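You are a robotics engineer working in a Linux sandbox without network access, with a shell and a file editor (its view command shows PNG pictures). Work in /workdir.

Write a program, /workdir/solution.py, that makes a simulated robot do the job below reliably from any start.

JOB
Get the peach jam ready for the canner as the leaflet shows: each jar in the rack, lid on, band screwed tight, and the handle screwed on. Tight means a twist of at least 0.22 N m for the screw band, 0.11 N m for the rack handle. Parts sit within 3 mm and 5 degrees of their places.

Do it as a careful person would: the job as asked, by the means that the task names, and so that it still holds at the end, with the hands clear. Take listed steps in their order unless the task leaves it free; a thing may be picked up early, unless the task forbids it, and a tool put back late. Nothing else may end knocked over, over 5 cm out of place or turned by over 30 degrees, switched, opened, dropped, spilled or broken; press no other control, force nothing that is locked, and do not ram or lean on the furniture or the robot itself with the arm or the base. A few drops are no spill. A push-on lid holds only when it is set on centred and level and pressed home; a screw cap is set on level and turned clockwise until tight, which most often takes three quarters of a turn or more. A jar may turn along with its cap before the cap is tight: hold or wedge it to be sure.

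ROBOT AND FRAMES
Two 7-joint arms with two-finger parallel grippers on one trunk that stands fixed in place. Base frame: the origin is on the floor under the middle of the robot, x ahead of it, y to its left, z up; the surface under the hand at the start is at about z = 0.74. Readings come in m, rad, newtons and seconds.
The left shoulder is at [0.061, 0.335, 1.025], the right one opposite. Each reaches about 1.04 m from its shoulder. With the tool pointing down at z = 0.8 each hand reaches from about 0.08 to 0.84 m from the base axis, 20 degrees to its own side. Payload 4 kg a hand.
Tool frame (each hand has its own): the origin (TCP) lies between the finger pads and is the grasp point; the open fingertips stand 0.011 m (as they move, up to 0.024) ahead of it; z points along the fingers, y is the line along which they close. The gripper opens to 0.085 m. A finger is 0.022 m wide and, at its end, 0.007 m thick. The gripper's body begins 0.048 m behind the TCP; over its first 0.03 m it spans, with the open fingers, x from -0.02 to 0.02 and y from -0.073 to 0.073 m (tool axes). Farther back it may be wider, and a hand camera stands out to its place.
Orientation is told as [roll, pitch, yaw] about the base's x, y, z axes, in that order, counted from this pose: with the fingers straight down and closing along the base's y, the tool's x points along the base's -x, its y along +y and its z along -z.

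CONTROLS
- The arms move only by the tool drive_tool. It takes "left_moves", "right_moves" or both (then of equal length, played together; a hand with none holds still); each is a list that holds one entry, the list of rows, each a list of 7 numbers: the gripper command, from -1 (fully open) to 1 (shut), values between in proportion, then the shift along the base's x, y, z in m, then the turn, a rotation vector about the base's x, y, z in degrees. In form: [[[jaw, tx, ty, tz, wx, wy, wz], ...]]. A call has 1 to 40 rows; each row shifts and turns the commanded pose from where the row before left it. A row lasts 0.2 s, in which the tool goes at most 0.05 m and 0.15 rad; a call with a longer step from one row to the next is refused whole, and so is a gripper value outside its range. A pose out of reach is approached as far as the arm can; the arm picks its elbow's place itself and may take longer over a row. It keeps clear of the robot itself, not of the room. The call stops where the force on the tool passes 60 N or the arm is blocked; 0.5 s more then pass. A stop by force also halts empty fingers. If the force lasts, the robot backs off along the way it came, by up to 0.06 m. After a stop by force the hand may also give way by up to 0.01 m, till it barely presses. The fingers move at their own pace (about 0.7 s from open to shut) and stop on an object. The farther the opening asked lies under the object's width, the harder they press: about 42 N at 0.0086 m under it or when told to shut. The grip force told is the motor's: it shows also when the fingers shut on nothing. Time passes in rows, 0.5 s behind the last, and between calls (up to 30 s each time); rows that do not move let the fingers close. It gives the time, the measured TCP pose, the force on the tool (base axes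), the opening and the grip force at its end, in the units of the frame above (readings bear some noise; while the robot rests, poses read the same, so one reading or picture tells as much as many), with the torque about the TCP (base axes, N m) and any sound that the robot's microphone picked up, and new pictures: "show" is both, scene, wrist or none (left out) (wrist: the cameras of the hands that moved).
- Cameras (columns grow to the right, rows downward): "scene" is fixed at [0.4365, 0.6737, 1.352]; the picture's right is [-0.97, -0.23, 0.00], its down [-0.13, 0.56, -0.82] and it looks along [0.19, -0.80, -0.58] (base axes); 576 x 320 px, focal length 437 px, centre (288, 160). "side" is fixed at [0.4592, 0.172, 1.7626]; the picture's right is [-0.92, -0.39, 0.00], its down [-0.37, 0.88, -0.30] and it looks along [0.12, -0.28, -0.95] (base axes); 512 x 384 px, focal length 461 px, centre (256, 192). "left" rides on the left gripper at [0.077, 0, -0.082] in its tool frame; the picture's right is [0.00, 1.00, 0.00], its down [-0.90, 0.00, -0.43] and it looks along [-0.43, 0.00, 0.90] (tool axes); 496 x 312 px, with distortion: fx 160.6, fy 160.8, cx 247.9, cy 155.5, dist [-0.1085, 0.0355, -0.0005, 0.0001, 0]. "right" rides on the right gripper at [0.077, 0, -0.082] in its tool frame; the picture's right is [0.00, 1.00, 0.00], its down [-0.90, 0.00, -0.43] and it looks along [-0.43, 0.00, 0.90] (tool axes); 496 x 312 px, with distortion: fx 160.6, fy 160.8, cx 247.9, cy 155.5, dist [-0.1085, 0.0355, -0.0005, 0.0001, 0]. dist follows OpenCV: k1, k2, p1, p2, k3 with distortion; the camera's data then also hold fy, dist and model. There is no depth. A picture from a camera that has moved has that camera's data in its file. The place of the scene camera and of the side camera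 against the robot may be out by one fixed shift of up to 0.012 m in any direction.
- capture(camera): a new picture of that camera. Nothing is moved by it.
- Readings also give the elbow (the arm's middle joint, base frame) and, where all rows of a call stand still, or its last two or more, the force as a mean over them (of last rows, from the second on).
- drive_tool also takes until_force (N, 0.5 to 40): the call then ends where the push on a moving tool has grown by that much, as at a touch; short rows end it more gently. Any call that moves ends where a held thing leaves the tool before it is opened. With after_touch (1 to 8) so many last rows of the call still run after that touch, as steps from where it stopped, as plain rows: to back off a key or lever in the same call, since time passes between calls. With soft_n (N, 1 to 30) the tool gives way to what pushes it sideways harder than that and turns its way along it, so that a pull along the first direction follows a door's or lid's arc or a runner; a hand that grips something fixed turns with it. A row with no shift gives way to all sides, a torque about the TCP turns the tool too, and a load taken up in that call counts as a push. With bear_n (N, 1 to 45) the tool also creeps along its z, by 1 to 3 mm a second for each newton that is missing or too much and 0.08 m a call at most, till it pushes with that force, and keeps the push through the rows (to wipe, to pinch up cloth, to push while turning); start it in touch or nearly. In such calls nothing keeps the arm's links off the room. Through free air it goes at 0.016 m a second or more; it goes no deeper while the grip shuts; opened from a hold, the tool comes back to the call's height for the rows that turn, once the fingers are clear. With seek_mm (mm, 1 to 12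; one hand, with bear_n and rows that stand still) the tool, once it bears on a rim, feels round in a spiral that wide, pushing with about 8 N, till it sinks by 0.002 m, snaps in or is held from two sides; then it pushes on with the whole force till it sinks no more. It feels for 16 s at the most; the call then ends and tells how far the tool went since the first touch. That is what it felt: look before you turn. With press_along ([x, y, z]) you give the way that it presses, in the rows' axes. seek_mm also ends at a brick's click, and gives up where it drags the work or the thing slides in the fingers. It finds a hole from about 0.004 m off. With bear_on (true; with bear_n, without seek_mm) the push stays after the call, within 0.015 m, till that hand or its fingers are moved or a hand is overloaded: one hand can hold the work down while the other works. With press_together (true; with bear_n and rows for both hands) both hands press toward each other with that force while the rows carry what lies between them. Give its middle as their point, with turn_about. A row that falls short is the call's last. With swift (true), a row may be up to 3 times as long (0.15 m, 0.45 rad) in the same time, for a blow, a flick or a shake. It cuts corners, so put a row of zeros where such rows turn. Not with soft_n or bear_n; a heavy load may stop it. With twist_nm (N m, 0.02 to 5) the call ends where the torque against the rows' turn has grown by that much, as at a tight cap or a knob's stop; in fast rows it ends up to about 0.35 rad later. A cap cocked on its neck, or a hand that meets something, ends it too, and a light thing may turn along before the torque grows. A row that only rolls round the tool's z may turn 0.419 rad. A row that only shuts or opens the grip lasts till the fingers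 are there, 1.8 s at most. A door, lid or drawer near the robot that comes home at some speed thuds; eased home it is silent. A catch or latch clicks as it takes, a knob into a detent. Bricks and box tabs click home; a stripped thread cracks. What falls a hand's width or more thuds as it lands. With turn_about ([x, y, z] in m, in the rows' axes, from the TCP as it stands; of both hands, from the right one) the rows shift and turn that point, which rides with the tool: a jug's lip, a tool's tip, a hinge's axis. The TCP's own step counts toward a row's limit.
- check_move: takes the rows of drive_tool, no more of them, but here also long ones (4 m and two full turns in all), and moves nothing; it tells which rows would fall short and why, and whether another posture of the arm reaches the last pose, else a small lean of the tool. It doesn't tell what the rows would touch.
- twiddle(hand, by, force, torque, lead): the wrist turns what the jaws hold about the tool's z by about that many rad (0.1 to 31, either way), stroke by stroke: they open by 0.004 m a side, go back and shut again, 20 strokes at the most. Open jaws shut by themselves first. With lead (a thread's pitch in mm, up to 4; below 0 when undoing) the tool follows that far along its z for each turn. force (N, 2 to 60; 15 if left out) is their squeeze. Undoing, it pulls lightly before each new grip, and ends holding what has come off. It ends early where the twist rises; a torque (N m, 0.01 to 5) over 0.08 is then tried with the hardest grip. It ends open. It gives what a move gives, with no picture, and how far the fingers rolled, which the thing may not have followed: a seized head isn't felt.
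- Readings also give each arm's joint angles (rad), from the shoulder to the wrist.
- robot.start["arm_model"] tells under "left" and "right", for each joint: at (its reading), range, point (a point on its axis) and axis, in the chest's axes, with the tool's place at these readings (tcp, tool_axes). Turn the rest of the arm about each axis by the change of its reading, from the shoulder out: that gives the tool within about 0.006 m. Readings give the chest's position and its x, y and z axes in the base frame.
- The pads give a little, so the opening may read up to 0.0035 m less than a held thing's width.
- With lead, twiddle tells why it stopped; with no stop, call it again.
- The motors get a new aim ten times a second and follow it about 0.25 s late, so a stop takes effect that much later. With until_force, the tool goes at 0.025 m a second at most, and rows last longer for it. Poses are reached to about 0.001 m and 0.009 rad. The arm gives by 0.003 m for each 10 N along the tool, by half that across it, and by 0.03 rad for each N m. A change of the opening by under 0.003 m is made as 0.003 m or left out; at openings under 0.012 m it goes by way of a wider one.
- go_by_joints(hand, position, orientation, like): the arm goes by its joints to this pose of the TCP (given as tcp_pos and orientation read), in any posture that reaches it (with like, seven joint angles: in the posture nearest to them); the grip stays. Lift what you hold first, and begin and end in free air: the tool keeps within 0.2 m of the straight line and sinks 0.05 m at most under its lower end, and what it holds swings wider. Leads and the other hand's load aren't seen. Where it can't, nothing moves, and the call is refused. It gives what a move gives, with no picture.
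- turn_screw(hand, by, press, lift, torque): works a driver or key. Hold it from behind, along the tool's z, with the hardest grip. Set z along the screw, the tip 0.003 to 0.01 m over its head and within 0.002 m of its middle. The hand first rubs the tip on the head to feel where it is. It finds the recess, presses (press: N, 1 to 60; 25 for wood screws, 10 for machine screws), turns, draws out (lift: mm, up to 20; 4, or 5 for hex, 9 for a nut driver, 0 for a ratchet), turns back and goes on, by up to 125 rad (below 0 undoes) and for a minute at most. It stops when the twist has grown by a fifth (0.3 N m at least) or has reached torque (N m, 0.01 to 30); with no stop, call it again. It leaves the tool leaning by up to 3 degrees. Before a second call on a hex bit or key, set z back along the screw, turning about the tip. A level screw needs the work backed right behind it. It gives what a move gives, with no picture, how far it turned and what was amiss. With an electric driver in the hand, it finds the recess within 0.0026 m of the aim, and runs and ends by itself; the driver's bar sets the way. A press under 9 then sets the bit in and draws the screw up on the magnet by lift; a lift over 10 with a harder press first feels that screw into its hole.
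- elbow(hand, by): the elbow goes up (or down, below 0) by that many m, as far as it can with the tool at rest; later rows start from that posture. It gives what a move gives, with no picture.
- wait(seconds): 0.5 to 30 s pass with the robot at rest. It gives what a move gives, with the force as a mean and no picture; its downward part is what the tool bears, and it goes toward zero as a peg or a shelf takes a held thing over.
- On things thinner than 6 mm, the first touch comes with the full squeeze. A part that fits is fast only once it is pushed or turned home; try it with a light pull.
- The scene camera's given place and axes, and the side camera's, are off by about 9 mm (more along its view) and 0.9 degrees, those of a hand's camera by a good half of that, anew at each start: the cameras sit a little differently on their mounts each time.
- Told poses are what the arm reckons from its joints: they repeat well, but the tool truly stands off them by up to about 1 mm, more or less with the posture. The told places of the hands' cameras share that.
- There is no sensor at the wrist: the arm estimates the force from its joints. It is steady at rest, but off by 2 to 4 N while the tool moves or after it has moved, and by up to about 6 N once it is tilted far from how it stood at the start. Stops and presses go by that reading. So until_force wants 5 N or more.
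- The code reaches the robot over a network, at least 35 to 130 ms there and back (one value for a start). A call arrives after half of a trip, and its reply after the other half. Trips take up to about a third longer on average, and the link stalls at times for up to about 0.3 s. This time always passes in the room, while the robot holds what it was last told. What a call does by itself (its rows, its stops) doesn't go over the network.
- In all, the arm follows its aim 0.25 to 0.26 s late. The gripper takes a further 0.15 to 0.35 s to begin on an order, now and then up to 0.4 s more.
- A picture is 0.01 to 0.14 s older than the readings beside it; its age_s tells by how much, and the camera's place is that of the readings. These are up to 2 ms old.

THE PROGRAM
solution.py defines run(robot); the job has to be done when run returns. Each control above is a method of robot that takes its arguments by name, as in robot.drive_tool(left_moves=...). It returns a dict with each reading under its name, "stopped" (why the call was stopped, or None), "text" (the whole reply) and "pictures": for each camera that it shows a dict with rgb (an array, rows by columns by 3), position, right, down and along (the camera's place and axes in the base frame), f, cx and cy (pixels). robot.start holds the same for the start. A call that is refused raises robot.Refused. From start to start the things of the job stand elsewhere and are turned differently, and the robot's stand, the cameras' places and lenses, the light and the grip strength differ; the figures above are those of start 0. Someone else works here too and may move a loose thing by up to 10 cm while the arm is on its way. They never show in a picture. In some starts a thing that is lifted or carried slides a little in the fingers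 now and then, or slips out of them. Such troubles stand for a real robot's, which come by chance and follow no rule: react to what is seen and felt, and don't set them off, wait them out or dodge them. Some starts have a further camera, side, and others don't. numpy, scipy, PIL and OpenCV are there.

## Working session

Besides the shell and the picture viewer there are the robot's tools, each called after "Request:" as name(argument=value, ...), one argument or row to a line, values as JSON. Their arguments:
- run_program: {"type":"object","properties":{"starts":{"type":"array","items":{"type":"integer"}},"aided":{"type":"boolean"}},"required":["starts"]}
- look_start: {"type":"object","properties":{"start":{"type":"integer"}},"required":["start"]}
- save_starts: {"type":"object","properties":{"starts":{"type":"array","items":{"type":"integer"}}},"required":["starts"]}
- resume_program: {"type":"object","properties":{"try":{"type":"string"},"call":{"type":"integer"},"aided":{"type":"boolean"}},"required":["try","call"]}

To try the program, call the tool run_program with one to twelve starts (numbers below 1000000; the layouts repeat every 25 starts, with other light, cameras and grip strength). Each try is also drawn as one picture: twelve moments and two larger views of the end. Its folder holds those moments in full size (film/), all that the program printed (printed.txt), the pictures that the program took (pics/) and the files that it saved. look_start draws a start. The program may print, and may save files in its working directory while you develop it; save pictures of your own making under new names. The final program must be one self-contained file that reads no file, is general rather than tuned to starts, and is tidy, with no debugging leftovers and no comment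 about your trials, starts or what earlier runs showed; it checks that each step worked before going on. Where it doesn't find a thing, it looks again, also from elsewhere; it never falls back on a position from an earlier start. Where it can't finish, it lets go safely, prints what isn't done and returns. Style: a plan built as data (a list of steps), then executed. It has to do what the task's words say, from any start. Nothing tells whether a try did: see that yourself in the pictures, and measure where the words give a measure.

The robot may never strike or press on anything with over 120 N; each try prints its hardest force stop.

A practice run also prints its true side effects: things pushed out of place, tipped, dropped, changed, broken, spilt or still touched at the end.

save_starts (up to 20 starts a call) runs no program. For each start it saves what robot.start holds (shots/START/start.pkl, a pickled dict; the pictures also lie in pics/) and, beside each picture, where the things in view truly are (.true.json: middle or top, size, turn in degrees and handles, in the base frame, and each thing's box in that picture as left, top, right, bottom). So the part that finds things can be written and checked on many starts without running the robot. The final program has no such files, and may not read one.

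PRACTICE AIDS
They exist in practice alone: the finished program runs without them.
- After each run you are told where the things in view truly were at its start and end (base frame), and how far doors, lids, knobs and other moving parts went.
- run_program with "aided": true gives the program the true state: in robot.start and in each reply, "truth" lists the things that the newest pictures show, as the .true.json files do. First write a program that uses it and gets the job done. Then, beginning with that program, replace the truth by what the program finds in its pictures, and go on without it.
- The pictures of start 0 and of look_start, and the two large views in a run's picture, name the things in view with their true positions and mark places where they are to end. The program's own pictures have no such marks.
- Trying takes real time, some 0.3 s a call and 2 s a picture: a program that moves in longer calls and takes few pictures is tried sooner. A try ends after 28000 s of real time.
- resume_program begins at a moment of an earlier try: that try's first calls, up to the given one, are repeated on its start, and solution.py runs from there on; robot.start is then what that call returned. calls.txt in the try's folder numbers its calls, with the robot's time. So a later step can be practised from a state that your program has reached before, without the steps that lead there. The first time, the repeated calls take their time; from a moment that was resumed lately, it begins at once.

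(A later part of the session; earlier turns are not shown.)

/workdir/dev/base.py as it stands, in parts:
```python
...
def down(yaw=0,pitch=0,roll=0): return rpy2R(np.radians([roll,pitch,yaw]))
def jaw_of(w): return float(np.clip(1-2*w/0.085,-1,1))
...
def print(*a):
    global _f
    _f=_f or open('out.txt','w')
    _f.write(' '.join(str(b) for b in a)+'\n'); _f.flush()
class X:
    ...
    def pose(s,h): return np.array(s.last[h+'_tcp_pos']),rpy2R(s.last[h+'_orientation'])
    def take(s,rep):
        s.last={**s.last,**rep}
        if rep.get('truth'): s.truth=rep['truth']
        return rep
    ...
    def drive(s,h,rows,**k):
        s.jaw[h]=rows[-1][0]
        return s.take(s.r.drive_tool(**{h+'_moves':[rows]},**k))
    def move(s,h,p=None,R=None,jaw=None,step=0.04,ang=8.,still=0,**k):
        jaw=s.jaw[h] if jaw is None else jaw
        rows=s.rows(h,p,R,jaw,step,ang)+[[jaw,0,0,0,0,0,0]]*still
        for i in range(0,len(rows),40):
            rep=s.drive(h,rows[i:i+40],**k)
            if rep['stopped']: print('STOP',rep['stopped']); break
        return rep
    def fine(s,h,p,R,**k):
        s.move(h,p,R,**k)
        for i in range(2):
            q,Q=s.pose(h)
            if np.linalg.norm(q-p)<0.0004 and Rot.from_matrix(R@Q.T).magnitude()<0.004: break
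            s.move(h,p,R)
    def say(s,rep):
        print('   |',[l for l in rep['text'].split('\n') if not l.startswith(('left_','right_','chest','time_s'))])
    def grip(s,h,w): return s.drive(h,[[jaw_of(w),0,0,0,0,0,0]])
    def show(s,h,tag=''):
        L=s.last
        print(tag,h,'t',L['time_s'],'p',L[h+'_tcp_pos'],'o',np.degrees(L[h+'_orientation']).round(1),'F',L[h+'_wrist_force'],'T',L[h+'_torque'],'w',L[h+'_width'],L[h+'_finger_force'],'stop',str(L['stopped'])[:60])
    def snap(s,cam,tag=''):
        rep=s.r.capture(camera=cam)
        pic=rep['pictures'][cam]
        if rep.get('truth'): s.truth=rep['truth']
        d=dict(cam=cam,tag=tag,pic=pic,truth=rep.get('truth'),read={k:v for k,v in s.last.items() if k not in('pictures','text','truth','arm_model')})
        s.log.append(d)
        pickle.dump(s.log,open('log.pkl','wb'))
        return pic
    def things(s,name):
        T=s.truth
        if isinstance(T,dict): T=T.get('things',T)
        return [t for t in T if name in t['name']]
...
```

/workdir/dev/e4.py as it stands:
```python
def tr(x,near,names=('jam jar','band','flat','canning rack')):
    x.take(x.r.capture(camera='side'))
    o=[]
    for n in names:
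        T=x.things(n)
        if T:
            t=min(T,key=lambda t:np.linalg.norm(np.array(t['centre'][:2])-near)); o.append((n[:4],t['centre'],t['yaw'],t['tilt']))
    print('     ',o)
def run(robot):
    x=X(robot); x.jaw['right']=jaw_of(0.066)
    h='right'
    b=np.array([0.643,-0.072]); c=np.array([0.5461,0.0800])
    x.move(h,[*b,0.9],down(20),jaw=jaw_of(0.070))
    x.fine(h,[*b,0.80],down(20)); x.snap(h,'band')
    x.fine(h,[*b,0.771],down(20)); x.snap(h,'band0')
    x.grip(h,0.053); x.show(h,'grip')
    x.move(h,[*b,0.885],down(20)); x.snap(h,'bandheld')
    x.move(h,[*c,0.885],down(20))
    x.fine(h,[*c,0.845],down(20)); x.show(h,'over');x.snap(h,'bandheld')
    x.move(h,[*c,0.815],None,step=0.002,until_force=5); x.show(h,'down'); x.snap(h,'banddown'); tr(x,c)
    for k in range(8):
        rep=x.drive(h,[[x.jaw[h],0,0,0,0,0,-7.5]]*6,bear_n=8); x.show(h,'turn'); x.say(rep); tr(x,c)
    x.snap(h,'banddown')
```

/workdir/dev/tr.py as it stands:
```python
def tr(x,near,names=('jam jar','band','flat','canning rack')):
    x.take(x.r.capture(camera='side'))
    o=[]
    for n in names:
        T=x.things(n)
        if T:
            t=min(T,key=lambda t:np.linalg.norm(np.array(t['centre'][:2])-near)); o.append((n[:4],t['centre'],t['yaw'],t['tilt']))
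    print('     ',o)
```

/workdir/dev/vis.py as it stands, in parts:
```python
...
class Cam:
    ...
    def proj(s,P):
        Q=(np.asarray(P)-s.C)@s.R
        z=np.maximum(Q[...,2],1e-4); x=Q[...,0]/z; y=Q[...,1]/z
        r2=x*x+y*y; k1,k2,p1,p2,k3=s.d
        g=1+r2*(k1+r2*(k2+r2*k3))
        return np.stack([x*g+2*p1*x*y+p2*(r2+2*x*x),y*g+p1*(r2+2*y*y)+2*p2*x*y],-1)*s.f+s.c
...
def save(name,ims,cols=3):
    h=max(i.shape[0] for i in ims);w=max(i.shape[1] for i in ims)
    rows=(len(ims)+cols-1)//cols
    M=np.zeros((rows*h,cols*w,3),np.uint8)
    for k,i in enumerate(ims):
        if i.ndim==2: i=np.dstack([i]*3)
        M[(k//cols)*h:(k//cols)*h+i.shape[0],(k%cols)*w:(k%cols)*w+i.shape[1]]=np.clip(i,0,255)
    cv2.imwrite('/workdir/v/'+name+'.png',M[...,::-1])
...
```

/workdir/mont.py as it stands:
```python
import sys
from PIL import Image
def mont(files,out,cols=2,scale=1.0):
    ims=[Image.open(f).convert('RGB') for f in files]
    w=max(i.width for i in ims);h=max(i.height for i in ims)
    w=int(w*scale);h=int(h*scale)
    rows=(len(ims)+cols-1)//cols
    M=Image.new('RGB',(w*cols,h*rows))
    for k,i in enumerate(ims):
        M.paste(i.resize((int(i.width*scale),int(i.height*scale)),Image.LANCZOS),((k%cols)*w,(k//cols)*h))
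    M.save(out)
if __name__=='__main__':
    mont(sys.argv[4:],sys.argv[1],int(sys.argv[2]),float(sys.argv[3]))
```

```bash
cd /workdir/dev; python3 - <<'E'
s=open('e4.py').read()
open('tr.py','w').write(s[:s.index('def run')])
E
cat > e5.py <<'E'
def run(robot):
    x=X(robot); x.jaw['right']=jaw_of(0.053)
    h='right'
    c=np.array([0.5468,0.0805])
    x.grip(h,0.066)
    for i in range(2): x.drive(h,[[x.jaw[h],0,0,0,0,0,20]]*9)
    x.fine(h,[*c,0.8245],down(20)); x.show(h,'back'); tr(x,c)
    x.grip(h,0.0); x.show(h,'grip')
    x.take(robot.wait(seconds=1)); x.show(h,'wait')
    for F in (8,8,8,16,16,24,24,32,32,40,40):
        rep=x.drive(h,[[x.jaw[h],0,0,0,0,0,-5]]*5+[[x.jaw[h],0,0,0,0,0,0]]*3,bear_n=F); x.show(h,'turn%d'%F); 
        if 'sound' in rep['text'] or 'crack' in rep['text']: x.say(rep)
        tr(x,c,('jam jar','band','canning rack'))
    x.snap(h,'banddown')
    x.grip(h,0.066); x.move(h,[*c,0.87],None); x.snap(h,'bandon');tr(x,c)
E
cat base.py tr.py e5.py > ../solution.py
```

```text
(no output)
```

Request:
resume_program(
  try="runs/007_start3",
  call=213,
  aided=true,
)

```text
start 3: the program ran to its end; ended at 269 s after 36 calls; force stops 0; side effects: none; picture: runs/008_start3/film.png
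truly, at the start (base frame, m): small canning rack middle [0.593, 0.116, 0.757], turned -97.0 degrees; little peach jam jar middle [0.6, 0.395, 0.775], turned -90.0 degrees; flat canning lid middle [0.487, -0.072, 0.763], turned -90.0 degrees; little peach jam jar middle [0.6, 0.305, 0.775], turned -90.0 degrees; flat canning lid middle [0.487, -0.15, 0.763], turned -90.0 degrees; little peach jam jar middle [0.51, 0.395, 0.775], turned -90.0 degrees; flat canning lid middle [0.565, -0.072, 0.763], turned -90.0 degrees; little peach jam jar middle [0.51, 0.305, 0.775], turned -90.0 degrees; flat canning lid middle [0.565, -0.15, 0.763], turned -90.0 degrees; screw band middle [0.397, -0.208, 0.747], turned 10.0 degrees; screw band middle [0.581, -0.242, 0.755], turned -101.0 degrees; screw band middle [0.643, -0.072, 0.755], turned -90.0 degrees; screw band middle [0.643, -0.15, 0.755], turned -90.0 degrees; rack handle middle [0.723, -0.236, 0.753], turned -30.0 degrees; blue enamel jar tray middle [0.555, 0.35, 0.745], turned -90.0 degrees; lid drying board middle [0.565, -0.15, 0.753], turned -90.0 degrees
truly, at the end (base frame, m): small canning rack middle [0.596, 0.118, 0.757], turned -99.0 degrees; little peach jam jar middle [0.632, 0.07, 0.78], turned 171.0 degrees; flat canning lid middle [0.487, -0.072, 0.763], turned -90.0 degrees; little peach jam jar middle [0.644, 0.154, 0.78], turned -99.0 degrees; flat canning lid middle [0.486, -0.151, 0.763], turned -90.0 degrees; little peach jam jar middle [0.56, 0.166, 0.78], turned 171.0 degrees; flat canning lid middle [0.56, 0.166, 0.811], turned -117.0 degrees; little peach jam jar middle [0.548, 0.083, 0.78], turned 180.0 degrees; flat canning lid middle [0.549, 0.083, 0.811], turned 161.0 degrees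; screw band middle [0.397, -0.208, 0.747], turned 10.0 degrees; screw band middle [0.581, -0.242, 0.755], turned -101.0 degrees; screw band middle [0.548, 0.083, 0.807], turned 3.0 degrees; screw band middle [0.643, -0.15, 0.755], turned -90.0 degrees; rack handle middle [0.723, -0.236, 0.753], turned -30.0 degrees; blue enamel jar tray middle [0.555, 0.35, 0.745], turned -90.0 degrees; lid drying board middle [0.565, -0.15, 0.753], turned -90.0 degrees
```

```bash
cd /workdir/runs; tail -2 007_start3/calls.txt; d=$(ls -d * | tail -1); echo $d; cut -c1-220 $d/out.txt
```

```text
212 225.2 s capture
213 225.3 s capture
008_start3
back right t 236.2 p [0.5471, 0.0805, 0.8243] o [ 0.1  0.2 19.7] F [-2.4, -0.5, 1.4] T [-0.16, -0.63, -0.29] w 0.066 0.0 stop None
      [('jam ', [0.547, 0.081, 0.78], -109.0, 0), ('band', [0.547, 0.081, 0.81], -89.0, 0), ('flat', [0.547, 0.081, 0.811], -128.0, 0), ('cann', [0.593, 0.116, 0.757], -97.0, 0)]
grip right t 238.2 p [0.5468, 0.0806, 0.8245] o [-0.3  0.  19.9] F [-2.1, 0.4, 0.1] T [-0.31, -0.56, -0.3] w 0.0569 42.1 stop None
wait right t 239.8 p [0.5468, 0.0806, 0.8245] o [-0.3  0.  19.9] F [-2.1, 0.5, 0.4] T [-0.31, -0.55, -0.3] w 0.0569 42.5 stop None
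turn8 right t 242.1 p [0.547, 0.0805, 0.8242] o [-0.3 -0.1 -4.9] F [-3.1, -0.8, 7.5] T [-0.27, -0.32, -0.25] w 0.0569 41.7 stop None
      [('jam ', [0.546, 0.081, 0.78], -111.0, 0), ('band', [0.546, 0.081, 0.809], -113.0, 0), ('cann', [0.593, 0.116, 0.757], -97.0, 0)]
turn8 right t 244.4 p [0.5471, 0.0804, 0.8239] o [ -0.3  -0.1 -29.8] F [-3.0, -1.3, 8.0] T [-0.24, -0.2, 0.07] w 0.0569 41.6 stop None
      [('jam ', [0.546, 0.081, 0.78], -111.0, 0), ('band', [0.546, 0.081, 0.809], -138.0, 0), ('cann', [0.593, 0.116, 0.757], -97.0, 0)]
turn8 right t 246.7 p [0.547, 0.0805, 0.8237] o [ -0.3  -0.1 -55. ] F [-2.6, -1.8, 8.1] T [-0.19, -0.06, -0.1] w 0.0569 42.1 stop None
      [('jam ', [0.547, 0.081, 0.78], -111.0, 0), ('band', [0.547, 0.081, 0.809], -163.0, 0), ('cann', [0.593, 0.116, 0.757], -97.0, 0)]
turn16 right t 249.1 p [0.5471, 0.0805, 0.8233] o [ -0.2  -0.1 -80. ] F [-3.8, -4.9, 16.1] T [-0.12, 0.02, -0.17] w 0.0569 41.5 stop None
      [('jam ', [0.547, 0.081, 0.78], -111.0, 0), ('band', [0.547, 0.081, 0.808], 172.0, 0), ('cann', [0.593, 0.116, 0.757], -97.0, 0)]
turn16 right t 251.4 p [0.5474, 0.0805, 0.8228] o [  -0.2    0.3 -105. ] F [-4.0, -4.5, 15.1] T [-0.07, 0.1, -0.2] w 0.0569 41.8 stop None
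      [('jam ', [0.547, 0.081, 0.78], -111.0, 0), ('band', [0.547, 0.081, 0.808], 147.0, 0), ('cann', [0.593, 0.117, 0.757], -97.0, 0)]
turn24 right t 253.8 p [0.5482, 0.0817, 0.8189] o [   0.2    0.7 -129.9] F [-3.5, -4.0, 24.1] T [-0.32, -0.26, -0.09] w 0.0564 39.6 stop None
      [('jam ', [0.547, 0.081, 0.78], -111.0, 0), ('band', [0.547, 0.081, 0.808], 127.0, 0), ('cann', [0.593, 0.117, 0.757], -97.0, 0)]
turn24 right t 256.1 p [0.5486, 0.0814, 0.8186] o [   0.2    0.7 -155. ] F [-3.0, -2.7, 23.3] T [-0.46, -0.17, -0.12] w 0.0564 39.1 stop None
      [('jam ', [0.547, 0.081, 0.78], -111.0, 0), ('band', [0.547, 0.081, 0.808], 102.0, 0), ('cann', [0.594, 0.117, 0.757], -97.0, 0)]
turn32 right t 258.4 p [0.5492, 0.0811, 0.8162] o [  -0.3    0.9 -179.9] F [-7.8, -7.1, 32.0] T [-0.27, -0.43, 0.03] w 0.0559 38.7 stop None
      [('jam ', [0.547, 0.082, 0.78], -111.0, 0), ('band', [0.547, 0.082, 0.807], 78.0, 0), ('cann', [0.594, 0.117, 0.757], -97.0, 0)]
turn32 right t 260.8 p [0.549, 0.0807, 0.8155] o [ -0.5   0.6 155.2] F [-8.8, -6.5, 31.8] T [-0.36, -0.61, 0.01] w 0.0559 38.8 stop None
      [('jam ', [0.547, 0.082, 0.78], -131.0, 0), ('band', [0.547, 0.082, 0.807], 53.0, 0), ('cann', [0.594, 0.117, 0.757], -97.0, 0)]
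turn40 right t 263.1 p [0.5488, 0.0812, 0.7927] o [ -0.2   0.3 129.9] F [-7.7, -7.2, 32.0] T [-0.38, 0.07, 0.13] w 0.0557 38.5 stop None
      [('jam ', [0.548, 0.082, 0.78], -155.0, 0), ('band', [0.548, 0.082, 0.807], 29.0, 0), ('cann', [0.594, 0.118, 0.757], -97.0, 0)]
turn40 right t 265.5 p [0.5501, 0.0826, 0.7925] o [ -0.2   0.1 105.6] F [-8.9, -6.4, 38.7] T [-0.64, 0.14, 0.29] w 0.0557 38.3 stop None
      [('jam ', [0.55, 0.084, 0.78], -179.0, 0), ('band', [0.549, 0.083, 0.807], 4.0, 0), ('cann', [0.596, 0.118, 0.757], -99.0, 0)]
      [('jam ', [0.548, 0.083, 0.78], 180.0, 0), ('band', [0.548, 0.083, 0.807], 3.0, 0), ('flat', [0.549, 0.083, 0.811], 161.0, 0), ('cann', [0.596, 0.118, 0.757], -99.0, 0)]
```

```bash
cd /workdir/dev; tail -1 ../runs/008_start3/calls.txt; cat > e6.py <<'E'
def run(robot):
    x=X(robot); x.jaw['right']=jaw_of(0.066)
    h='right'
    c=np.array([0.5485,0.0830])
    for i in range(2): x.drive(h,[[x.jaw[h],0,0,0,0,0,15.25]]*9)
    x.fine(h,[*c,0.87],down(20)); x.show(h,'back')
    def series(tag,n=8,a=-4,**k):
        T=[]
        for i in range(n):
            rep=x.drive(h,[[x.jaw[h],0,0,0,0,0,a/2]]*2+[[x.jaw[h],0,0,0,0,0,0]]*2,**k); T.append(rep[h+'_torque'][2])
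        print(tag,T,np.mean(T).round(3),np.std(T).round(3),'Fz',rep[h+'_wrist_force'][2],'z',rep[h+'_tcp_pos'][2])
    def probe(tag,**k):
        o=[]
        for tw in(0.05,0.1,0.15,0.2,0.3):
            x.drive(h,[[x.jaw[h],0,0,0,0,0,1.5]],**k)
            y0=x.last[h+'_orientation'][2]
            rep=x.drive(h,[[x.jaw[h],0,0,0,0,0,-1.5]]*8,twist_nm=tw,**k)
            o.append((tw,bool(rep['stopped']),round(np.degrees(rep[h+'_orientation'][2]-y0),1),rep[h+'_torque'][2]))
            if rep['stopped'] and tw==0.05: x.say(rep)
        print(tag,o)
    series('air cw'); series('air ccw',a=4); probe('air')
    x.fine(h,[*c,0.8245],down(20)); x.grip(h,0.0); x.show(h,'grip')
    series('F0'); tr(x,c,('jam jar','band'))
    series('F10',bear_n=10); tr(x,c,('jam jar','band'))
    series('F18',bear_n=18); tr(x,c,('jam jar','band'))
    probe('F18',bear_n=18); tr(x,c,('jam jar','band'))
    x.grip(h,0.066); x.fine(h,[*c,0.8245],None or x.pose(h)[1])
    rep=x.take(robot.twiddle(hand=h,by=1.5,force=25,torque=0.3,lead=4)); x.say(rep); x.show(h);tr(x,c,('jam jar','band'))
    x.jaw[h]=jaw_of(0.066)
    x.move(h,[*c,0.87],None)
    # finger tips on the top face
    x.drive(h,[[x.jaw[h],0,0,0,0,0,15]]*9)
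    x.grip(h,0.042); x.fine(h,[*c,0.842],x.pose(h)[1])
    x.move(h,[*c,0.83],None,step=0.002,until_force=6); x.show(h,'top')
    for F in(20,32,45):
        series('top%d'%F,bear_n=F); tr(x,c,('jam jar','band','canning rack'))
    x.move(h,[*c,0.87],None)
E
cat base.py tr.py e6.py > ../solution.py
```

```text
249 269.2 s capture
```

Request:
resume_program(
  try="runs/008_start3",
  call=249,
  aided=true,
)

```text
start 3: the program ran to its end; ended at 432 s after 114 calls; force stops 0; side effects: cr band2 is still touched; picture: runs/009_start3/film.png
truly, at the start (base frame, m): small canning rack middle [0.593, 0.116, 0.757], turned -97.0 degrees; little peach jam jar middle [0.6, 0.395, 0.775], turned -90.0 degrees; flat canning lid middle [0.487, -0.072, 0.763], turned -90.0 degrees; little peach jam jar middle [0.6, 0.305, 0.775], turned -90.0 degrees; flat canning lid middle [0.487, -0.15, 0.763], turned -90.0 degrees; little peach jam jar middle [0.51, 0.395, 0.775], turned -90.0 degrees; flat canning lid middle [0.565, -0.072, 0.763], turned -90.0 degrees; little peach jam jar middle [0.51, 0.305, 0.775], turned -90.0 degrees; flat canning lid middle [0.565, -0.15, 0.763], turned -90.0 degrees; screw band middle [0.397, -0.208, 0.747], turned 10.0 degrees; screw band middle [0.581, -0.242, 0.755], turned -101.0 degrees; screw band middle [0.643, -0.072, 0.755], turned -90.0 degrees; screw band middle [0.643, -0.15, 0.755], turned -90.0 degrees; rack handle middle [0.723, -0.236, 0.753], turned -30.0 degrees; blue enamel jar tray middle [0.555, 0.35, 0.745], turned -90.0 degrees; lid drying board middle [0.565, -0.15, 0.753], turned -90.0 degrees
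truly, at the end (base frame, m): small canning rack middle [0.601, 0.123, 0.757], turned -100.0 degrees; little peach jam jar middle [0.636, 0.074, 0.78], turned 170.0 degrees; flat canning lid middle [0.487, -0.072, 0.763], turned -90.0 degrees; little peach jam jar middle [0.649, 0.157, 0.78], turned -100.0 degrees; flat canning lid middle [0.486, -0.151, 0.763], turned -90.0 degrees; little peach jam jar middle [0.566, 0.171, 0.78], turned 170.0 degrees; flat canning lid middle [0.566, 0.171, 0.811], turned -117.0 degrees; little peach jam jar middle [0.551, 0.088, 0.78], turned -99.0 degrees; flat canning lid middle [0.552, 0.089, 0.811], turned -119.0 degrees; screw band middle [0.397, -0.208, 0.747], turned 10.0 degrees; screw band middle [0.581, -0.242, 0.755], turned -101.0 degrees; screw band middle [0.551, 0.088, 0.807], turned 81.0 degrees; screw band middle [0.643, -0.15, 0.755], turned -90.0 degrees; rack handle middle [0.723, -0.236, 0.753], turned -30.0 degrees; blue enamel jar tray middle [0.555, 0.35, 0.745], turned -90.0 degrees; lid drying board middle [0.565, -0.15, 0.753], turned -90.0 degrees
```

```bash
cd /workdir/runs; d=$(ls -d * | tail -1); echo $d; cut -c1-420 $d/out.txt
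```

```text
009_start3
back right t 278.3 p [0.5483, 0.0829, 0.8693] o [ 0.   0.1 20.1] F [-3.3, 0.3, -0.9] T [0.1, -0.79, -0.24] w 0.066 0.0 stop None
air cw [-0.28, -0.32, -0.13, -0.14, -0.12, -0.15, -0.18, -0.31] -0.204 0.08 Fz 0.0 z 0.8699
air ccw [-0.33, -0.25, -0.22, -0.18, -0.26, -0.11, -0.05, 0.02] -0.173 0.11 Fz 0.1 z 0.8691
air [(0.05, False, np.float64(-12.0), -0.12), (0.1, False, np.float64(-11.7), -0.11), (0.15, False, np.float64(-11.9), -0.11), (0.2, False, np.float64(-12.0), -0.16), (0.3, False, np.float64(-11.8), -0.15)]
grip right t 322.0 p [0.5475, 0.0829, 0.8247] o [ 0.2 -0.1 19.9] F [-3.3, 0.7, -2.1] T [-0.05, -0.5, -0.01] w 0.0569 41.7 stop None
F0 [-0.13, -0.08, -0.08, -0.08, -0.05, -0.13, -0.11, -0.13] -0.099 0.028 Fz 0.4 z 0.8247
      [('jam ', [0.548, 0.083, 0.78], 148.0, 0), ('band', [0.548, 0.083, 0.807], -28.0, 0)]
F10 [-0.11, -0.06, -0.02, -0.03, -0.04, -0.08, -0.16, -0.16] -0.082 0.052 Fz 10.1 z 0.8244
      [('jam ', [0.549, 0.084, 0.78], 116.0, 0), ('band', [0.549, 0.084, 0.807], -60.0, 0)]
F18 [-0.08, 0.04, -0.05, -0.13, -0.11, -0.08, -0.09, -0.05] -0.069 0.048 Fz 18.7 z 0.8228
      [('jam ', [0.549, 0.085, 0.78], 88.0, 0), ('band', [0.549, 0.085, 0.807], -89.0, 0)]
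   | ["right joints allow a turn about the tool's z of: [4.538, -2.443]", 'stopped in row 2 (right hand): the torque grew by the amount asked; the commanded pose is now the measured one']
F18 [(0.05, True, np.float64(-0.2), -0.15), (0.1, True, np.float64(-1.4), -0.2), (0.15, True, np.float64(-1.6), -0.06), (0.2, False, np.float64(-11.7), 0.05), (0.3, False, np.float64(-11.5), -0.01)]
      [('jam ', [0.55, 0.085, 0.78], 68.0, 0), ('band', [0.55, 0.085, 0.807], -109.0, 0)]
   | ['fingers rolled: 1.501', 'strokes: 2']
 right t 381.7 p [0.5478, 0.0825, 0.8248] o [  0.1   0.8 177.5] F [-1.1, 0.8, -2.0] T [-0.15, -0.46, -0.25] w 0.0703 0.0 stop None
      [('jam ', [0.549, 0.083, 0.78], -17.0, 0), ('band', [0.549, 0.083, 0.807], 166.0, 0)]
STOP stopped in row 6 (right hand): the force on the tool changed by as much as was asked; the commanded pose now lies on the row's line, as far along as the tool got
top right t 393.1 p [0.5482, 0.0825, 0.8368] o [  0.1   0.6 -47.3] F [-1.5, 0.5, 0.6] T [-0.06, -0.46, -0.08] w 0.0425 0.1 stop stopped in row 6 (right hand): the force on the tool changed
top20 [-0.26, -0.21, -0.24, -0.3, -0.22, -0.1, -0.06, -0.09] -0.185 0.083 Fz 19.2 z 0.8365
      [('jam ', [0.55, 0.085, 0.78], -48.0, 0), ('band', [0.55, 0.085, 0.807], 134.0, 0), ('cann', [0.597, 0.119, 0.757], -99.0, 0)]
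top32 [-0.01, -0.19, -0.05, 0.01, 0.04, -0.05, -0.15, -0.23] -0.079 0.093 Fz 32.8 z 0.8355
      [('jam ', [0.553, 0.088, 0.78], -76.0, 0), ('band', [0.553, 0.088, 0.807], 104.0, 0), ('cann', [0.601, 0.121, 0.757], -99.0, 0)]
top45 [-0.07, -0.16, 0.21, 0.11, 0.18, 0.21, 0.27, 0.13] 0.11 0.14 Fz 43.8 z 0.7883
      [('jam ', [0.553, 0.089, 0.78], -98.0, 0), ('band', [0.553, 0.089, 0.807], 81.0, 0), ('cann', [0.601, 0.122, 0.757], -100.0, 0)]
STOP stopped in row 3 (right hand): the held thing left the tool; the commanded pose is now the measured one
```

```bash
cd /workdir/dev; cat > e7.py <<'E'
def run(robot):
    x=X(robot); x.jaw['right']=jaw_of(0.066)
    h='right'
    c=np.array([0.5485,0.0830])
    for i in range(2): x.drive(h,[[x.jaw[h],0,0,0,0,0,15.25]]*9)
    x.fine(h,[*c,0.87],down(20))
    o=[]
    for k in range(8):
        y0=x.last[h+'_orientation'][2]
        rep=x.drive(h,[[x.jaw[h],0,0,0,0,0,-2]]*15,twist_nm=0.05+0.05*(k%2)); o.append((bool(rep['stopped']),float(round(np.degrees(rep[h+'_orientation'][2]-y0),1))))
        x.move(h,[*c,0.87],down(20-10*k))
    print('air',o)
    def centre():
        x.take(x.r.capture(camera='side'))
        t=min(x.things('band'),key=lambda t:np.linalg.norm(np.array(t['centre'][:2])-c)); return np.array(t['centre'][:2])
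    for w,F,tws in((0.040,30,(0.2,0.25,0.3)),(0.040,40,(0.3,0.35,0.4)),(0.036,45,(0.35,0.4))):
      for tw in tws:
        c=centre()
        x.move(h,[*c,0.85],down(-40),jaw=jaw_of(w),still=3); x.fine(h,[*c,0.840],down(-40))
        x.drive(h,[[x.jaw[h],0,0,0,0,0,0]]*8,bear_n=F); x.show(h,'press %s %s'%(w,F))
        rep=x.drive(h,[[x.jaw[h],0,0,0,0,0,-1.5]]*14,bear_n=F,twist_nm=tw); x.show(h,'  turn %s'%tw)
        x.move(h,x.pose(h)[0]+[0,0,0.012],None); tr(x,c,('jam jar','band','canning rack'))
    for F,tw in((22,0.2),(26,0.22),(30,0.25),(34,0.3)):
        c=centre()
        x.move(h,[*c,0.85],down(-40),jaw=jaw_of(0.066),still=3); x.fine(h,[*c,0.827],down(-40)); x.grip(h,0)
        x.drive(h,[[x.jaw[h],0,0,0,0,0,0]]*5,bear_n=F); x.show(h,'side %s'%(F))
        rep=x.drive(h,[[x.jaw[h],0,0,0,0,0,-1.5]]*10,bear_n=F,twist_nm=tw); x.show(h,'  turn %s'%tw)
        x.grip(h,0.066); x.move(h,[*c,0.85],None); tr(x,c,('jam jar','band','canning rack'))
E
cat base.py tr.py e7.py > ../solution.py
```

```text
(no output)
```

Request:
resume_program(
  try="runs/008_start3",
  call=249,
  aided=true,
)

```text
start 3: the program ran to its end; ended at 445 s after 137 calls; force stops 0; side effects: none; picture: runs/010_start3/film.png
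truly, at the start (base frame, m): small canning rack middle [0.593, 0.116, 0.757], turned -97.0 degrees; little peach jam jar middle [0.6, 0.395, 0.775], turned -90.0 degrees; flat canning lid middle [0.487, -0.072, 0.763], turned -90.0 degrees; little peach jam jar middle [0.6, 0.305, 0.775], turned -90.0 degrees; flat canning lid middle [0.487, -0.15, 0.763], turned -90.0 degrees; little peach jam jar middle [0.51, 0.395, 0.775], turned -90.0 degrees; flat canning lid middle [0.565, -0.072, 0.763], turned -90.0 degrees; little peach jam jar middle [0.51, 0.305, 0.775], turned -90.0 degrees; flat canning lid middle [0.565, -0.15, 0.763], turned -90.0 degrees; screw band middle [0.397, -0.208, 0.747], turned 10.0 degrees; screw band middle [0.581, -0.242, 0.755], turned -101.0 degrees; screw band middle [0.643, -0.072, 0.755], turned -90.0 degrees; screw band middle [0.643, -0.15, 0.755], turned -90.0 degrees; rack handle middle [0.723, -0.236, 0.753], turned -30.0 degrees; blue enamel jar tray middle [0.555, 0.35, 0.745], turned -90.0 degrees; lid drying board middle [0.565, -0.15, 0.753], turned -90.0 degrees
truly, at the end (base frame, m): small canning rack middle [0.603, 0.125, 0.757], turned -100.0 degrees; little peach jam jar middle [0.637, 0.076, 0.78], turned 170.0 degrees; flat canning lid middle [0.487, -0.072, 0.763], turned -90.0 degrees; little peach jam jar middle [0.65, 0.16, 0.78], turned -100.0 degrees; flat canning lid middle [0.486, -0.151, 0.763], turned -90.0 degrees; little peach jam jar middle [0.567, 0.173, 0.78], turned 170.0 degrees; flat canning lid middle [0.567, 0.173, 0.811], turned -117.0 degrees; little peach jam jar middle [0.555, 0.092, 0.78], turned 101.0 degrees; flat canning lid middle [0.555, 0.091, 0.811], turned 80.0 degrees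; screw band middle [0.397, -0.208, 0.747], turned 10.0 degrees; screw band middle [0.581, -0.242, 0.755], turned -101.0 degrees; screw band middle [0.555, 0.092, 0.807], turned -80.0 degrees; screw band middle [0.643, -0.15, 0.755], turned -90.0 degrees; rack handle middle [0.723, -0.236, 0.753], turned -30.0 degrees; blue enamel jar tray middle [0.555, 0.35, 0.745], turned -90.0 degrees; lid drying board middle [0.565, -0.15, 0.753], turned -90.0 degrees
```

```bash
cd /workdir/runs; d=$(ls -d * | tail -1); echo $d; cut -c1-200 $d/out.txt | sed 's/stop stopped in row/STOP/; s/(right hand): the torque grew.*//; s/right t [0-9.]* //'
```

```text
010_start3
air [(True, -26.7), (True, -6.2), (True, -6.9), (False, -30.2), (True, -1.8), (True, -23.0), (False, -29.9), (True, -7.6)]
press 0.04 30 p [0.5487, 0.0843, 0.8362] o [  0.6  -0.4 -40.1] F [-5.1, -3.1, 28.7] T [-0.33, 0.11, -0.15] w 0.042 7.0 stop None
  turn 0.2 p [0.5487, 0.0841, 0.8372] o [  0.1  -0.2 -44.6] F [-3.3, 0.3, 3.2] T [-0.09, -0.38, -0.28] w 0.0379 1.0 STOP 4 
      [('jam ', [0.549, 0.084, 0.78], 176.0, 0), ('band', [0.549, 0.084, 0.807], -2.0, 0), ('cann', [0.597, 0.118, 0.757], -99.0, 0)]
press 0.04 30 p [0.549, 0.0853, 0.8366] o [  0.1  -0.4 -40.3] F [-6.0, -5.3, 30.4] T [-0.42, 0.02, -0.1] w 0.0396 11.1 stop None
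  turn 0.25 p [0.5499, 0.0858, 0.8374] o [  0.   -0.1 -56.2] F [-1.2, 0.9, 1.5] T [-0.19, -0.08, -0.13] w 0.0372 0.0 STOP 12 
      [('jam ', [0.55, 0.085, 0.78], 161.0, 0), ('band', [0.55, 0.085, 0.807], -18.0, 0), ('cann', [0.597, 0.119, 0.757], -99.0, 0)]
press 0.04 30 p [0.5507, 0.0852, 0.8366] o [  0.2  -0.2 -40.3] F [-8.5, -6.6, 30.3] T [-0.16, -0.14, -0.08] w 0.0401 11.4 stop None
  turn 0.3 p [0.5513, 0.0859, 0.8367] o [  0.1  -0.2 -60.6] F [-6.0, -4.7, 31.0] T [-0.39, -0.08, 0.06] w 0.0396 8.5 stop None
STOP stopped in row 1 (right hand): the held thing left the tool; the commanded pose is now the measured one
      [('jam ', [0.549, 0.085, 0.78], 141.0, 0), ('band', [0.549, 0.085, 0.807], -38.0, 0), ('cann', [0.597, 0.119, 0.757], -99.0, 0)]
press 0.04 40 p [0.5506, 0.0855, 0.8358] o [  0.   -0.4 -40.2] F [-7.1, -4.9, 38.7] T [-0.76, 0.16, -0.09] w 0.0415 9.4 stop None
  turn 0.3 p [0.5502, 0.0855, 0.8372] o [ -0.1  -0.4 -41.7] F [-2.2, -1.4, 2.8] T [-0.05, -0.25, 0.0] w 0.0396 0.3 STOP 3 
      [('jam ', [0.55, 0.086, 0.78], 140.0, 0), ('band', [0.55, 0.086, 0.807], -40.0, 0), ('cann', [0.598, 0.12, 0.757], -99.0, 0)]
press 0.04 40 p [0.5509, 0.0878, 0.8358] o [  0.   -0.1 -40.1] F [-7.6, -5.8, 39.5] T [-0.49, -0.09, -0.09] w 0.042 10.5 stop None
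  turn 0.35 p [0.5516, 0.0879, 0.8373] o [ -0.2   0.  -50.9] F [-2.9, -0.5, 3.7] T [-0.28, -0.23, 0.0] w 0.0377 1.7 STOP 9 
      [('jam ', [0.551, 0.087, 0.78], 129.0, 0), ('band', [0.551, 0.087, 0.807], -51.0, 0), ('cann', [0.599, 0.121, 0.757], -99.0, 0)]
press 0.04 40 p [0.5519, 0.0886, 0.8373] o [  0.3  -0.1 -39.9] F [-8.2, -6.3, 42.1] T [-0.4, 0.12, -0.22] w 0.0341 15.6 stop None
  turn 0.4 p [0.553, 0.0896, 0.8374] o [  0.1   0.  -51.3] F [-2.4, 0.1, 3.3] T [-0.34, -0.46, -0.16] w 0.0372 0.3 STOP 10 
      [('jam ', [0.552, 0.088, 0.78], 118.0, 0), ('band', [0.552, 0.088, 0.807], -62.0, 0), ('cann', [0.599, 0.122, 0.757], -99.0, 0)]
press 0.036 45 p [0.5542, 0.0907, 0.8367] o [  0.3  -0.1 -39.7] F [-6.4, -4.4, 41.4] T [-0.56, 0.39, -0.11] w 0.0355 8.0 stop None
  turn 0.35 p [0.5544, 0.0909, 0.8378] o [ -0.1  -0.1 -42.2] F [-4.2, -1.9, 2.6] T [-0.01, -0.51, -0.08] w 0.0336 0.4 STOP 3 
      [('jam ', [0.554, 0.09, 0.78], 115.0, 0), ('band', [0.554, 0.09, 0.807], -65.0, 0), ('cann', [0.601, 0.123, 0.757], -99.0, 0)]
press 0.036 45 p [0.5549, 0.0905, 0.8374] o [  0.3  -0.3 -40.1] F [-10.9, -9.5, 44.5] T [-0.51, -0.03, -0.07] w 0.0295 12.9 stop None
  turn 0.4 p [0.5586, 0.0949, 0.8367] o [  1.6  -0.4 -44.4] F [-3.3, 0.4, 2.1] T [-0.1, -0.66, -0.28] w 0.036 0.1 STOP 4 (right hand): the held thing left the tool;
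      [('jam ', [0.555, 0.09, 0.78], 112.0, 0), ('band', [0.555, 0.09, 0.807], -69.0, 0), ('cann', [0.602, 0.124, 0.757], -99.0, 0)]
side 22 p [0.5551, 0.0902, 0.8266] o [ -0.2   0.1 -40.1] F [-7.6, -6.2, 21.4] T [-0.16, -0.32, -0.19] w 0.0571 40.9 stop None
  turn 0.2 p [0.5549, 0.09, 0.8261] o [  0.1  -0.1 -40.8] F [-3.5, -0.3, -0.4] T [-0.08, -0.52, -0.14] w 0.0569 40.8 STOP 2 
      [('jam ', [0.555, 0.09, 0.78], 111.0, 0), ('band', [0.555, 0.09, 0.807], -69.0, 0), ('cann', [0.602, 0.124, 0.757], -99.0, 0)]
side 26 p [0.5547, 0.0906, 0.8254] o [  0.1  -0.4 -40. ] F [-7.1, -4.9, 23.5] T [-0.39, -0.13, 0.04] w 0.0569 41.6 stop None
  turn 0.22 p [0.5545, 0.0913, 0.812] o [  0.1  -0.2 -54.9] F [-7.5, -3.4, 21.6] T [-0.17, -0.17, 0.16] w 0.0569 40.5 stop None
      [('jam ', [0.555, 0.091, 0.78], 100.0, 0), ('band', [0.555, 0.091, 0.807], -81.0, 0), ('cann', [0.602, 0.125, 0.757], -100.0, 0)]
side 30 p [0.5554, 0.0908, 0.821] o [  0.2   0.1 -40.4] F [-7.0, -5.8, 21.8] T [-0.26, -0.19, -0.28] w 0.0569 41.9 stop None
  turn 0.25 p [0.5553, 0.0909, 0.8152] o [  0.3  -0.1 -42.9] F [-2.0, 1.4, 0.7] T [-0.29, -0.22, -0.11] w 0.0564 39.7 STOP 4 
      [('jam ', [0.555, 0.091, 0.78], 101.0, 0), ('band', [0.555, 0.091, 0.807], -80.0, 0), ('cann', [0.603, 0.125, 0.757], -100.0, 0)]
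side 34 p [0.5554, 0.0912, 0.8189] o [  0.2   0.1 -40.3] F [-7.6, -5.3, 23.1] T [-0.17, -0.48, -0.31] w 0.0569 41.6 stop None
  turn 0.3 p [0.5552, 0.0916, 0.8101] o [  0.4  -0.1 -44.1] F [-0.7, 0.2, -0.3] T [-0.03, -0.29, -0.09] w 0.0564 39.7 STOP 4 
      [('jam ', [0.555, 0.092, 0.78], 101.0, 0), ('band', [0.555, 0.092, 0.807], -80.0, 0), ('cann', [0.603, 0.125, 0.757], -100.0, 0)]
```

```bash
cd /workdir/dev; cat > a6.py <<'E'
from vis import *
best=[]
for s in range(25):
    st=pickle.load(open(f'../shots/{s}/start.pkl','rb'))
    for h in('left','right'):
        p=np.array(st[h+'_tcp_pos'])
        for c in('scene','side'):
            cam=Cam(st['pictures'][c]); q=p+[0,0,0.11]
            uv=cam.proj(np.array([p,p+[0,0,0.2]])); H,W=cam.rgb.shape[:2]
            if (uv>10).all() and (uv[:,0]<W-10).all() and (uv[:,1]<H-10).all():
                d=q-cam.C;D=np.linalg.norm(d);d/=D
                best.append((abs(d[1]),abs(d[0]),D,s,h,c))
ims=[]
for ax,k in((0,0),(1,1)):
    for b in sorted(best,key=lambda b:-b[k])[:2]:
        print(np.round(b[:3],2),b[3:])
        st=pickle.load(open(f'../shots/{b[3]}/start.pkl','rb'));p=np.array(st[b[4]+'_tcp_pos']);cam=Cam(st['pictures'][b[5]])
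        u=np.arange(-0.12,0.12,0.0007);v=np.arange(0.33,-0.03,-0.0007)
        e=np.array([-1,0,0]) if ax==0 else np.array([0,1,0])
        P=p+u[None,:,None]*e+v[:,None,None]*np.array([0,0,1])
        uv=cam.proj(P).astype(np.float32);im=cv2.remap(cam.rgb,uv[...,0],uv[...,1],cv2.INTER_CUBIC)
        im=(255*(im/255.)**0.6).astype(np.uint8)
        for t in np.arange(-0.1,0.11,0.05): i=int((t+0.12)/0.0007); im[::4,i]=(255,0,0)
        for t in np.arange(0,0.31,0.05): i=int((0.33-t)/0.0007); im[i,::4]=(255,0,0)
        ims.append(im)
save('a',ims,4)
E
python3 a6.py
```

```text
[0.9  0.26 1.39] (14, 'right', 'scene')
[0.89 0.27 1.64] (22, 'left', 'scene')
[0.15 0.76 0.65] (11, 'right', 'scene')
[0.42 0.74 0.66] (5, 'right', 'scene')
```

View /workdir/v/a.png

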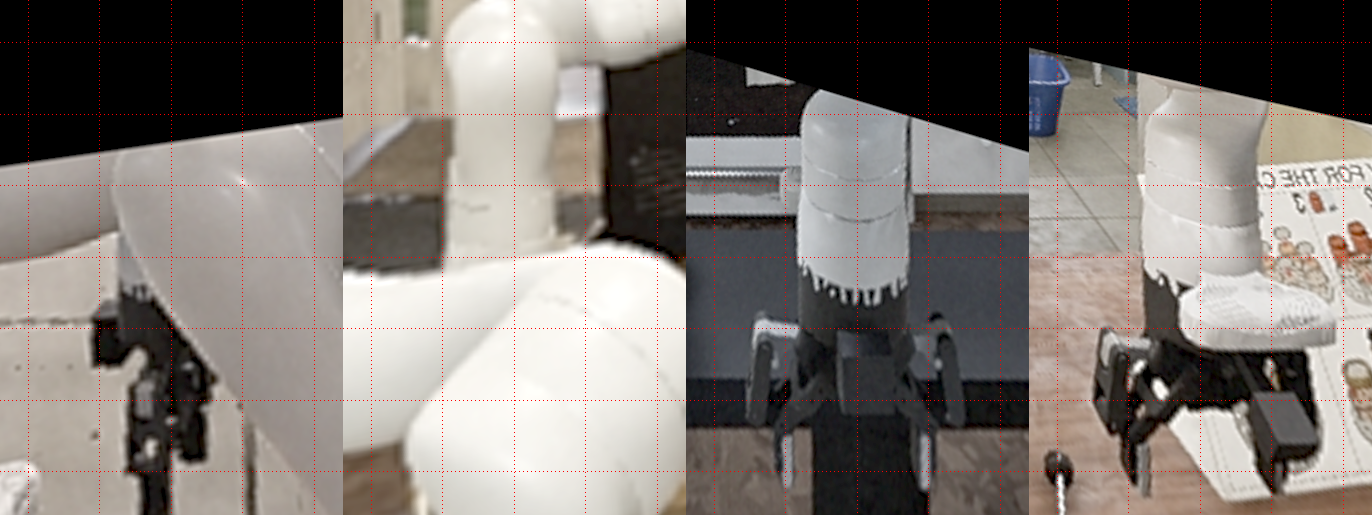

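```bash
cd /workdir/dev; sed -i 's/for b in sorted(best,key=lambda b:-b\[k\])\[:2\]:/for b in (sorted([b for b in best if b[2]<0.9],key=lambda b:-b[k])[:2]+[(0,0,0,0,"left","scene")] if ax==0 else []):/; s/np.arange(0.33,-0.03/np.arange(0.22,-0.03/; s/(0.33-t)/(0.22-t)/; s/np.arange(0,0.31,0.05)/np.arange(0,0.21,0.05)/; s/,4)$/,3)/' a6.py; python3 a6.py
```

```text
[0.82 0.18 0.56] (10, 'left', 'scene')
[0.78 0.38 0.59] (7, 'right', 'scene')
[0 0 0] (0, 'left', 'scene')
```

View /workdir/v/a.png

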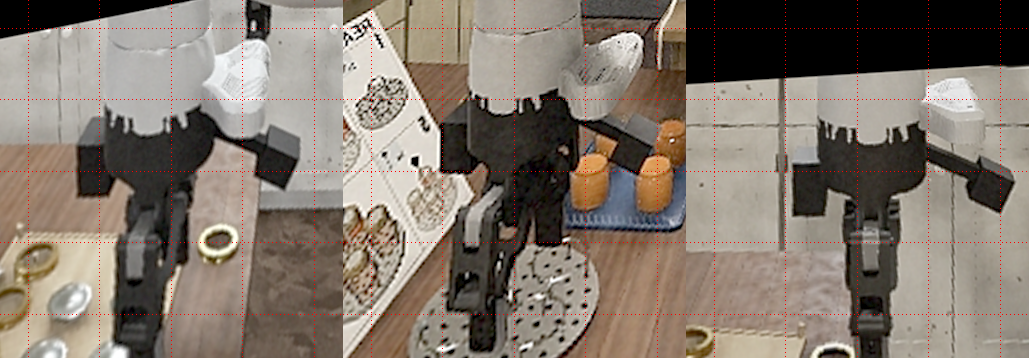

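```bash
cd /workdir/dev; cat >> base.py <<'E'
def tipahead(w): return float(np.interp(w,[0.006,0.03,0.05,0.06,0.072,0.085],[0.0241,0.0234,0.0209,0.0188,0.0155,0.0106]))
def lean(yaw,tilt): return down(yaw,-tilt)
def path(x,h,p1,a0,a1,jaw=None,**k):
    """a=(yaw,tilt) unwrapped"""
    jaw=x.jaw[h] if jaw is None else jaw
    p0,Rc=x.pose(h); a0=np.array(a0,float);a1=np.array(a1,float)
    n=int(max(1,np.ceil(np.linalg.norm(np.array(p1)-p0)/0.04),np.ceil(np.linalg.norm(a1-a0)/7.5)))
    rows=[]
    for i in range(1,n+1):
        R=lean(*(a0+(a1-a0)*i/n)); rows.append([jaw,*((np.array(p1)-p0)/n).tolist(),*np.degrees(Rot.from_matrix(R@Rc.T).as_rotvec()).tolist()]); Rc=R
    for i in range(0,n,40):
        c=x.r.check_move(**{h+'_moves':[rows[i:i+40]]}); print('check',{k:v for k,v in c.items() if k not in('truth','pictures')})
        rep=x.drive(h,rows[i:i+40],**k)
    x.show(h,'path'); print('    j',rep[h+'_joint angles'])
E
cat > e8.py <<'E'
def run(robot):
    x=X(robot); x.jaw['right']=jaw_of(0.066)
    c=np.array([0.5485,0.0830]); H,T='right','left'
    # right is at yaw -254
    R=lean(-270,50); w=0.056
    corner=np.r_[c,0.7905]+np.array([0,-0.001,0])
    p=corner-R@np.array([-0.011,0,tipahead(w)])
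    back=p-R[:,2]*0.06
    x.move(H,[c[0],c[1]-0.05,0.93],None)
    path(x,H,back+[0,0,0.06],(-254,0),(-270,50),jaw=jaw_of(0.068))
    x.fine(H,back,R); x.snap(H,'hold'); x.fine(H,p,R); x.show(H,'at'); x.snap(H,'hold')
    x.grip(H,0); x.show(H,'pinch'); x.snap(H,'hold'); tr(x,c,('jam jar','band','canning rack'))
    b=22;y0=-20
    R=lean(y0,b); p=np.r_[c,0.805]-R@np.array([0,0,tipahead(0.057)])
    print(p)
    path(x,T,p-R[:,2]*0.07+[0,0.03,0],(0,0),(y0,b),jaw=jaw_of(0.068))
    x.move(T,p-R[:,2]*0.05,R);x.say(x.move(T,p,R,step=0.01)); x.show(T,'at'); x.snap('scene'); x.snap('side'); x.snap(T)
E
cat base.py tr.py e8.py > ../solution.py
```

```text
(no output)
```

Request:
resume_program(
  try="runs/008_start3",
  call=249,
  aided=true,
)

```text
start 3: the program ran to its end; ended at 287 s after 21 calls; force stops 0; side effects: cr band2 is still touched; cr jar3 is still touched; picture: runs/011_start3/film.png
truly, at the start (base frame, m): small canning rack middle [0.593, 0.116, 0.757], turned -97.0 degrees; little peach jam jar middle [0.6, 0.395, 0.775], turned -90.0 degrees; flat canning lid middle [0.487, -0.072, 0.763], turned -90.0 degrees; little peach jam jar middle [0.6, 0.305, 0.775], turned -90.0 degrees; flat canning lid middle [0.487, -0.15, 0.763], turned -90.0 degrees; little peach jam jar middle [0.51, 0.395, 0.775], turned -90.0 degrees; flat canning lid middle [0.565, -0.072, 0.763], turned -90.0 degrees; little peach jam jar middle [0.51, 0.305, 0.775], turned -90.0 degrees; flat canning lid middle [0.565, -0.15, 0.763], turned -90.0 degrees; screw band middle [0.397, -0.208, 0.747], turned 10.0 degrees; screw band middle [0.581, -0.242, 0.755], turned -101.0 degrees; screw band middle [0.643, -0.072, 0.755], turned -90.0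 degrees; screw band middle [0.643, -0.15, 0.755], turned -90.0 degrees; rack handle middle [0.723, -0.236, 0.753], turned -30.0 degrees; blue enamel jar tray middle [0.555, 0.35, 0.745], turned -90.0 degrees; lid drying board middle [0.565, -0.15, 0.753], turned -90.0 degrees
truly, at the end (base frame, m): small canning rack middle [0.596, 0.118, 0.757], turned -99.0 degrees; little peach jam jar middle [0.632, 0.07, 0.78], turned 171.0 degrees; flat canning lid middle [0.487, -0.072, 0.763], turned -90.0 degrees; little peach jam jar middle [0.644, 0.154, 0.78], turned -99.0 degrees; flat canning lid middle [0.486, -0.151, 0.763], turned -90.0 degrees; little peach jam jar middle [0.56, 0.166, 0.78], turned 171.0 degrees; flat canning lid middle [0.56, 0.166, 0.811], turned -117.0 degrees; little peach jam jar middle [0.549, 0.082, 0.78], turned 180.0 degrees; flat canning lid middle [0.549, 0.082, 0.811], turned 161.0 degrees; screw band middle [0.397, -0.208, 0.747], turned 10.0 degrees; screw band middle [0.581, -0.242, 0.755], turned -101.0 degrees; screw band middle [0.549, 0.082, 0.807], turned 3.0 degrees; screw band middle [0.643, -0.15, 0.755], turned -90.0 degrees; rack handle middle [0.723, -0.236, 0.753], turned -30.0 degrees; lid drying board middle [0.565, -0.15, 0.753], turned -90.0 degrees; blue enamel jar tray middle [0.555, 0.35, 0.745], turned -90.0 degrees
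```

```bash
cd /workdir/runs; d=$(ls -d * | tail -1); echo $d; cut -c1-600 $d/out.txt; tail -1 $d/calls.txt; cd ..; python3 mont.py v/a.png 3 1 $(ls runs/$d/pics/*.png | tail -6)
```

```text
011_start3
check {'stopped': None, 'text': 'every row is in reach', 'every row is in reach': ''}
path right t 272.5 p [0.5489, 0.0145, 0.8937] o [  0.1 -49.8  89.8] F [-0.7, 0.9, -1.4] T [0.01, -0.32, -0.32] w 0.0689 0.1 stop None
    j [-0.34, 1.061, -1.04, 1.623, 0.031, 0.517, -1.831]
at right t 278.7 p [0.5486, 0.0604, 0.7936] o [  0.6 -50.   89.4] F [-0.2, -0.7, -2.0] T [0.08, 0.01, -0.28] w 0.0689 0.0 stop None
pinch right t 280.6 p [0.5489, 0.0603, 0.7944] o [  0.7 -50.   89.8] F [-0.6, 0.2, -2.2] T [0.0, -0.06, -0.47] w 0.0552 41.4 stop None
      [('jam ', [0.548, 0.083, 0.78], 180.0, 0), ('band', [0.548, 0.083, 0.807], 3.0, 0), ('cann', [0.596, 0.118, 0.757], -99.0, 0)]
[0.5417 0.0855 0.823 ]
check {'stopped': None, 'text': 'every row is in reach', 'every row is in reach': ''}
path left t 283.5 p [0.5175, 0.1257, 0.8872] o [ -0.3 -21.9 -20. ] F [0.6, 0.2, -0.7] T [0.23, 0.07, -0.04] w 0.0679 0.1 stop None
    j [-0.37, 1.159, -1.63, 1.95, 1.531, 1.349, 1.861]
   | ["left joints allow a turn about the tool's z of: [1.222, -4.887]"]
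at left t 286.9 p [0.5416, 0.0852, 0.8268] o [ -0.1 -22.2 -20.2] F [-1.4, 1.8, 6.3] T [-0.01, 0.12, 0.07] w 0.0689 0.7 stop None
270 287.2 s capture
```

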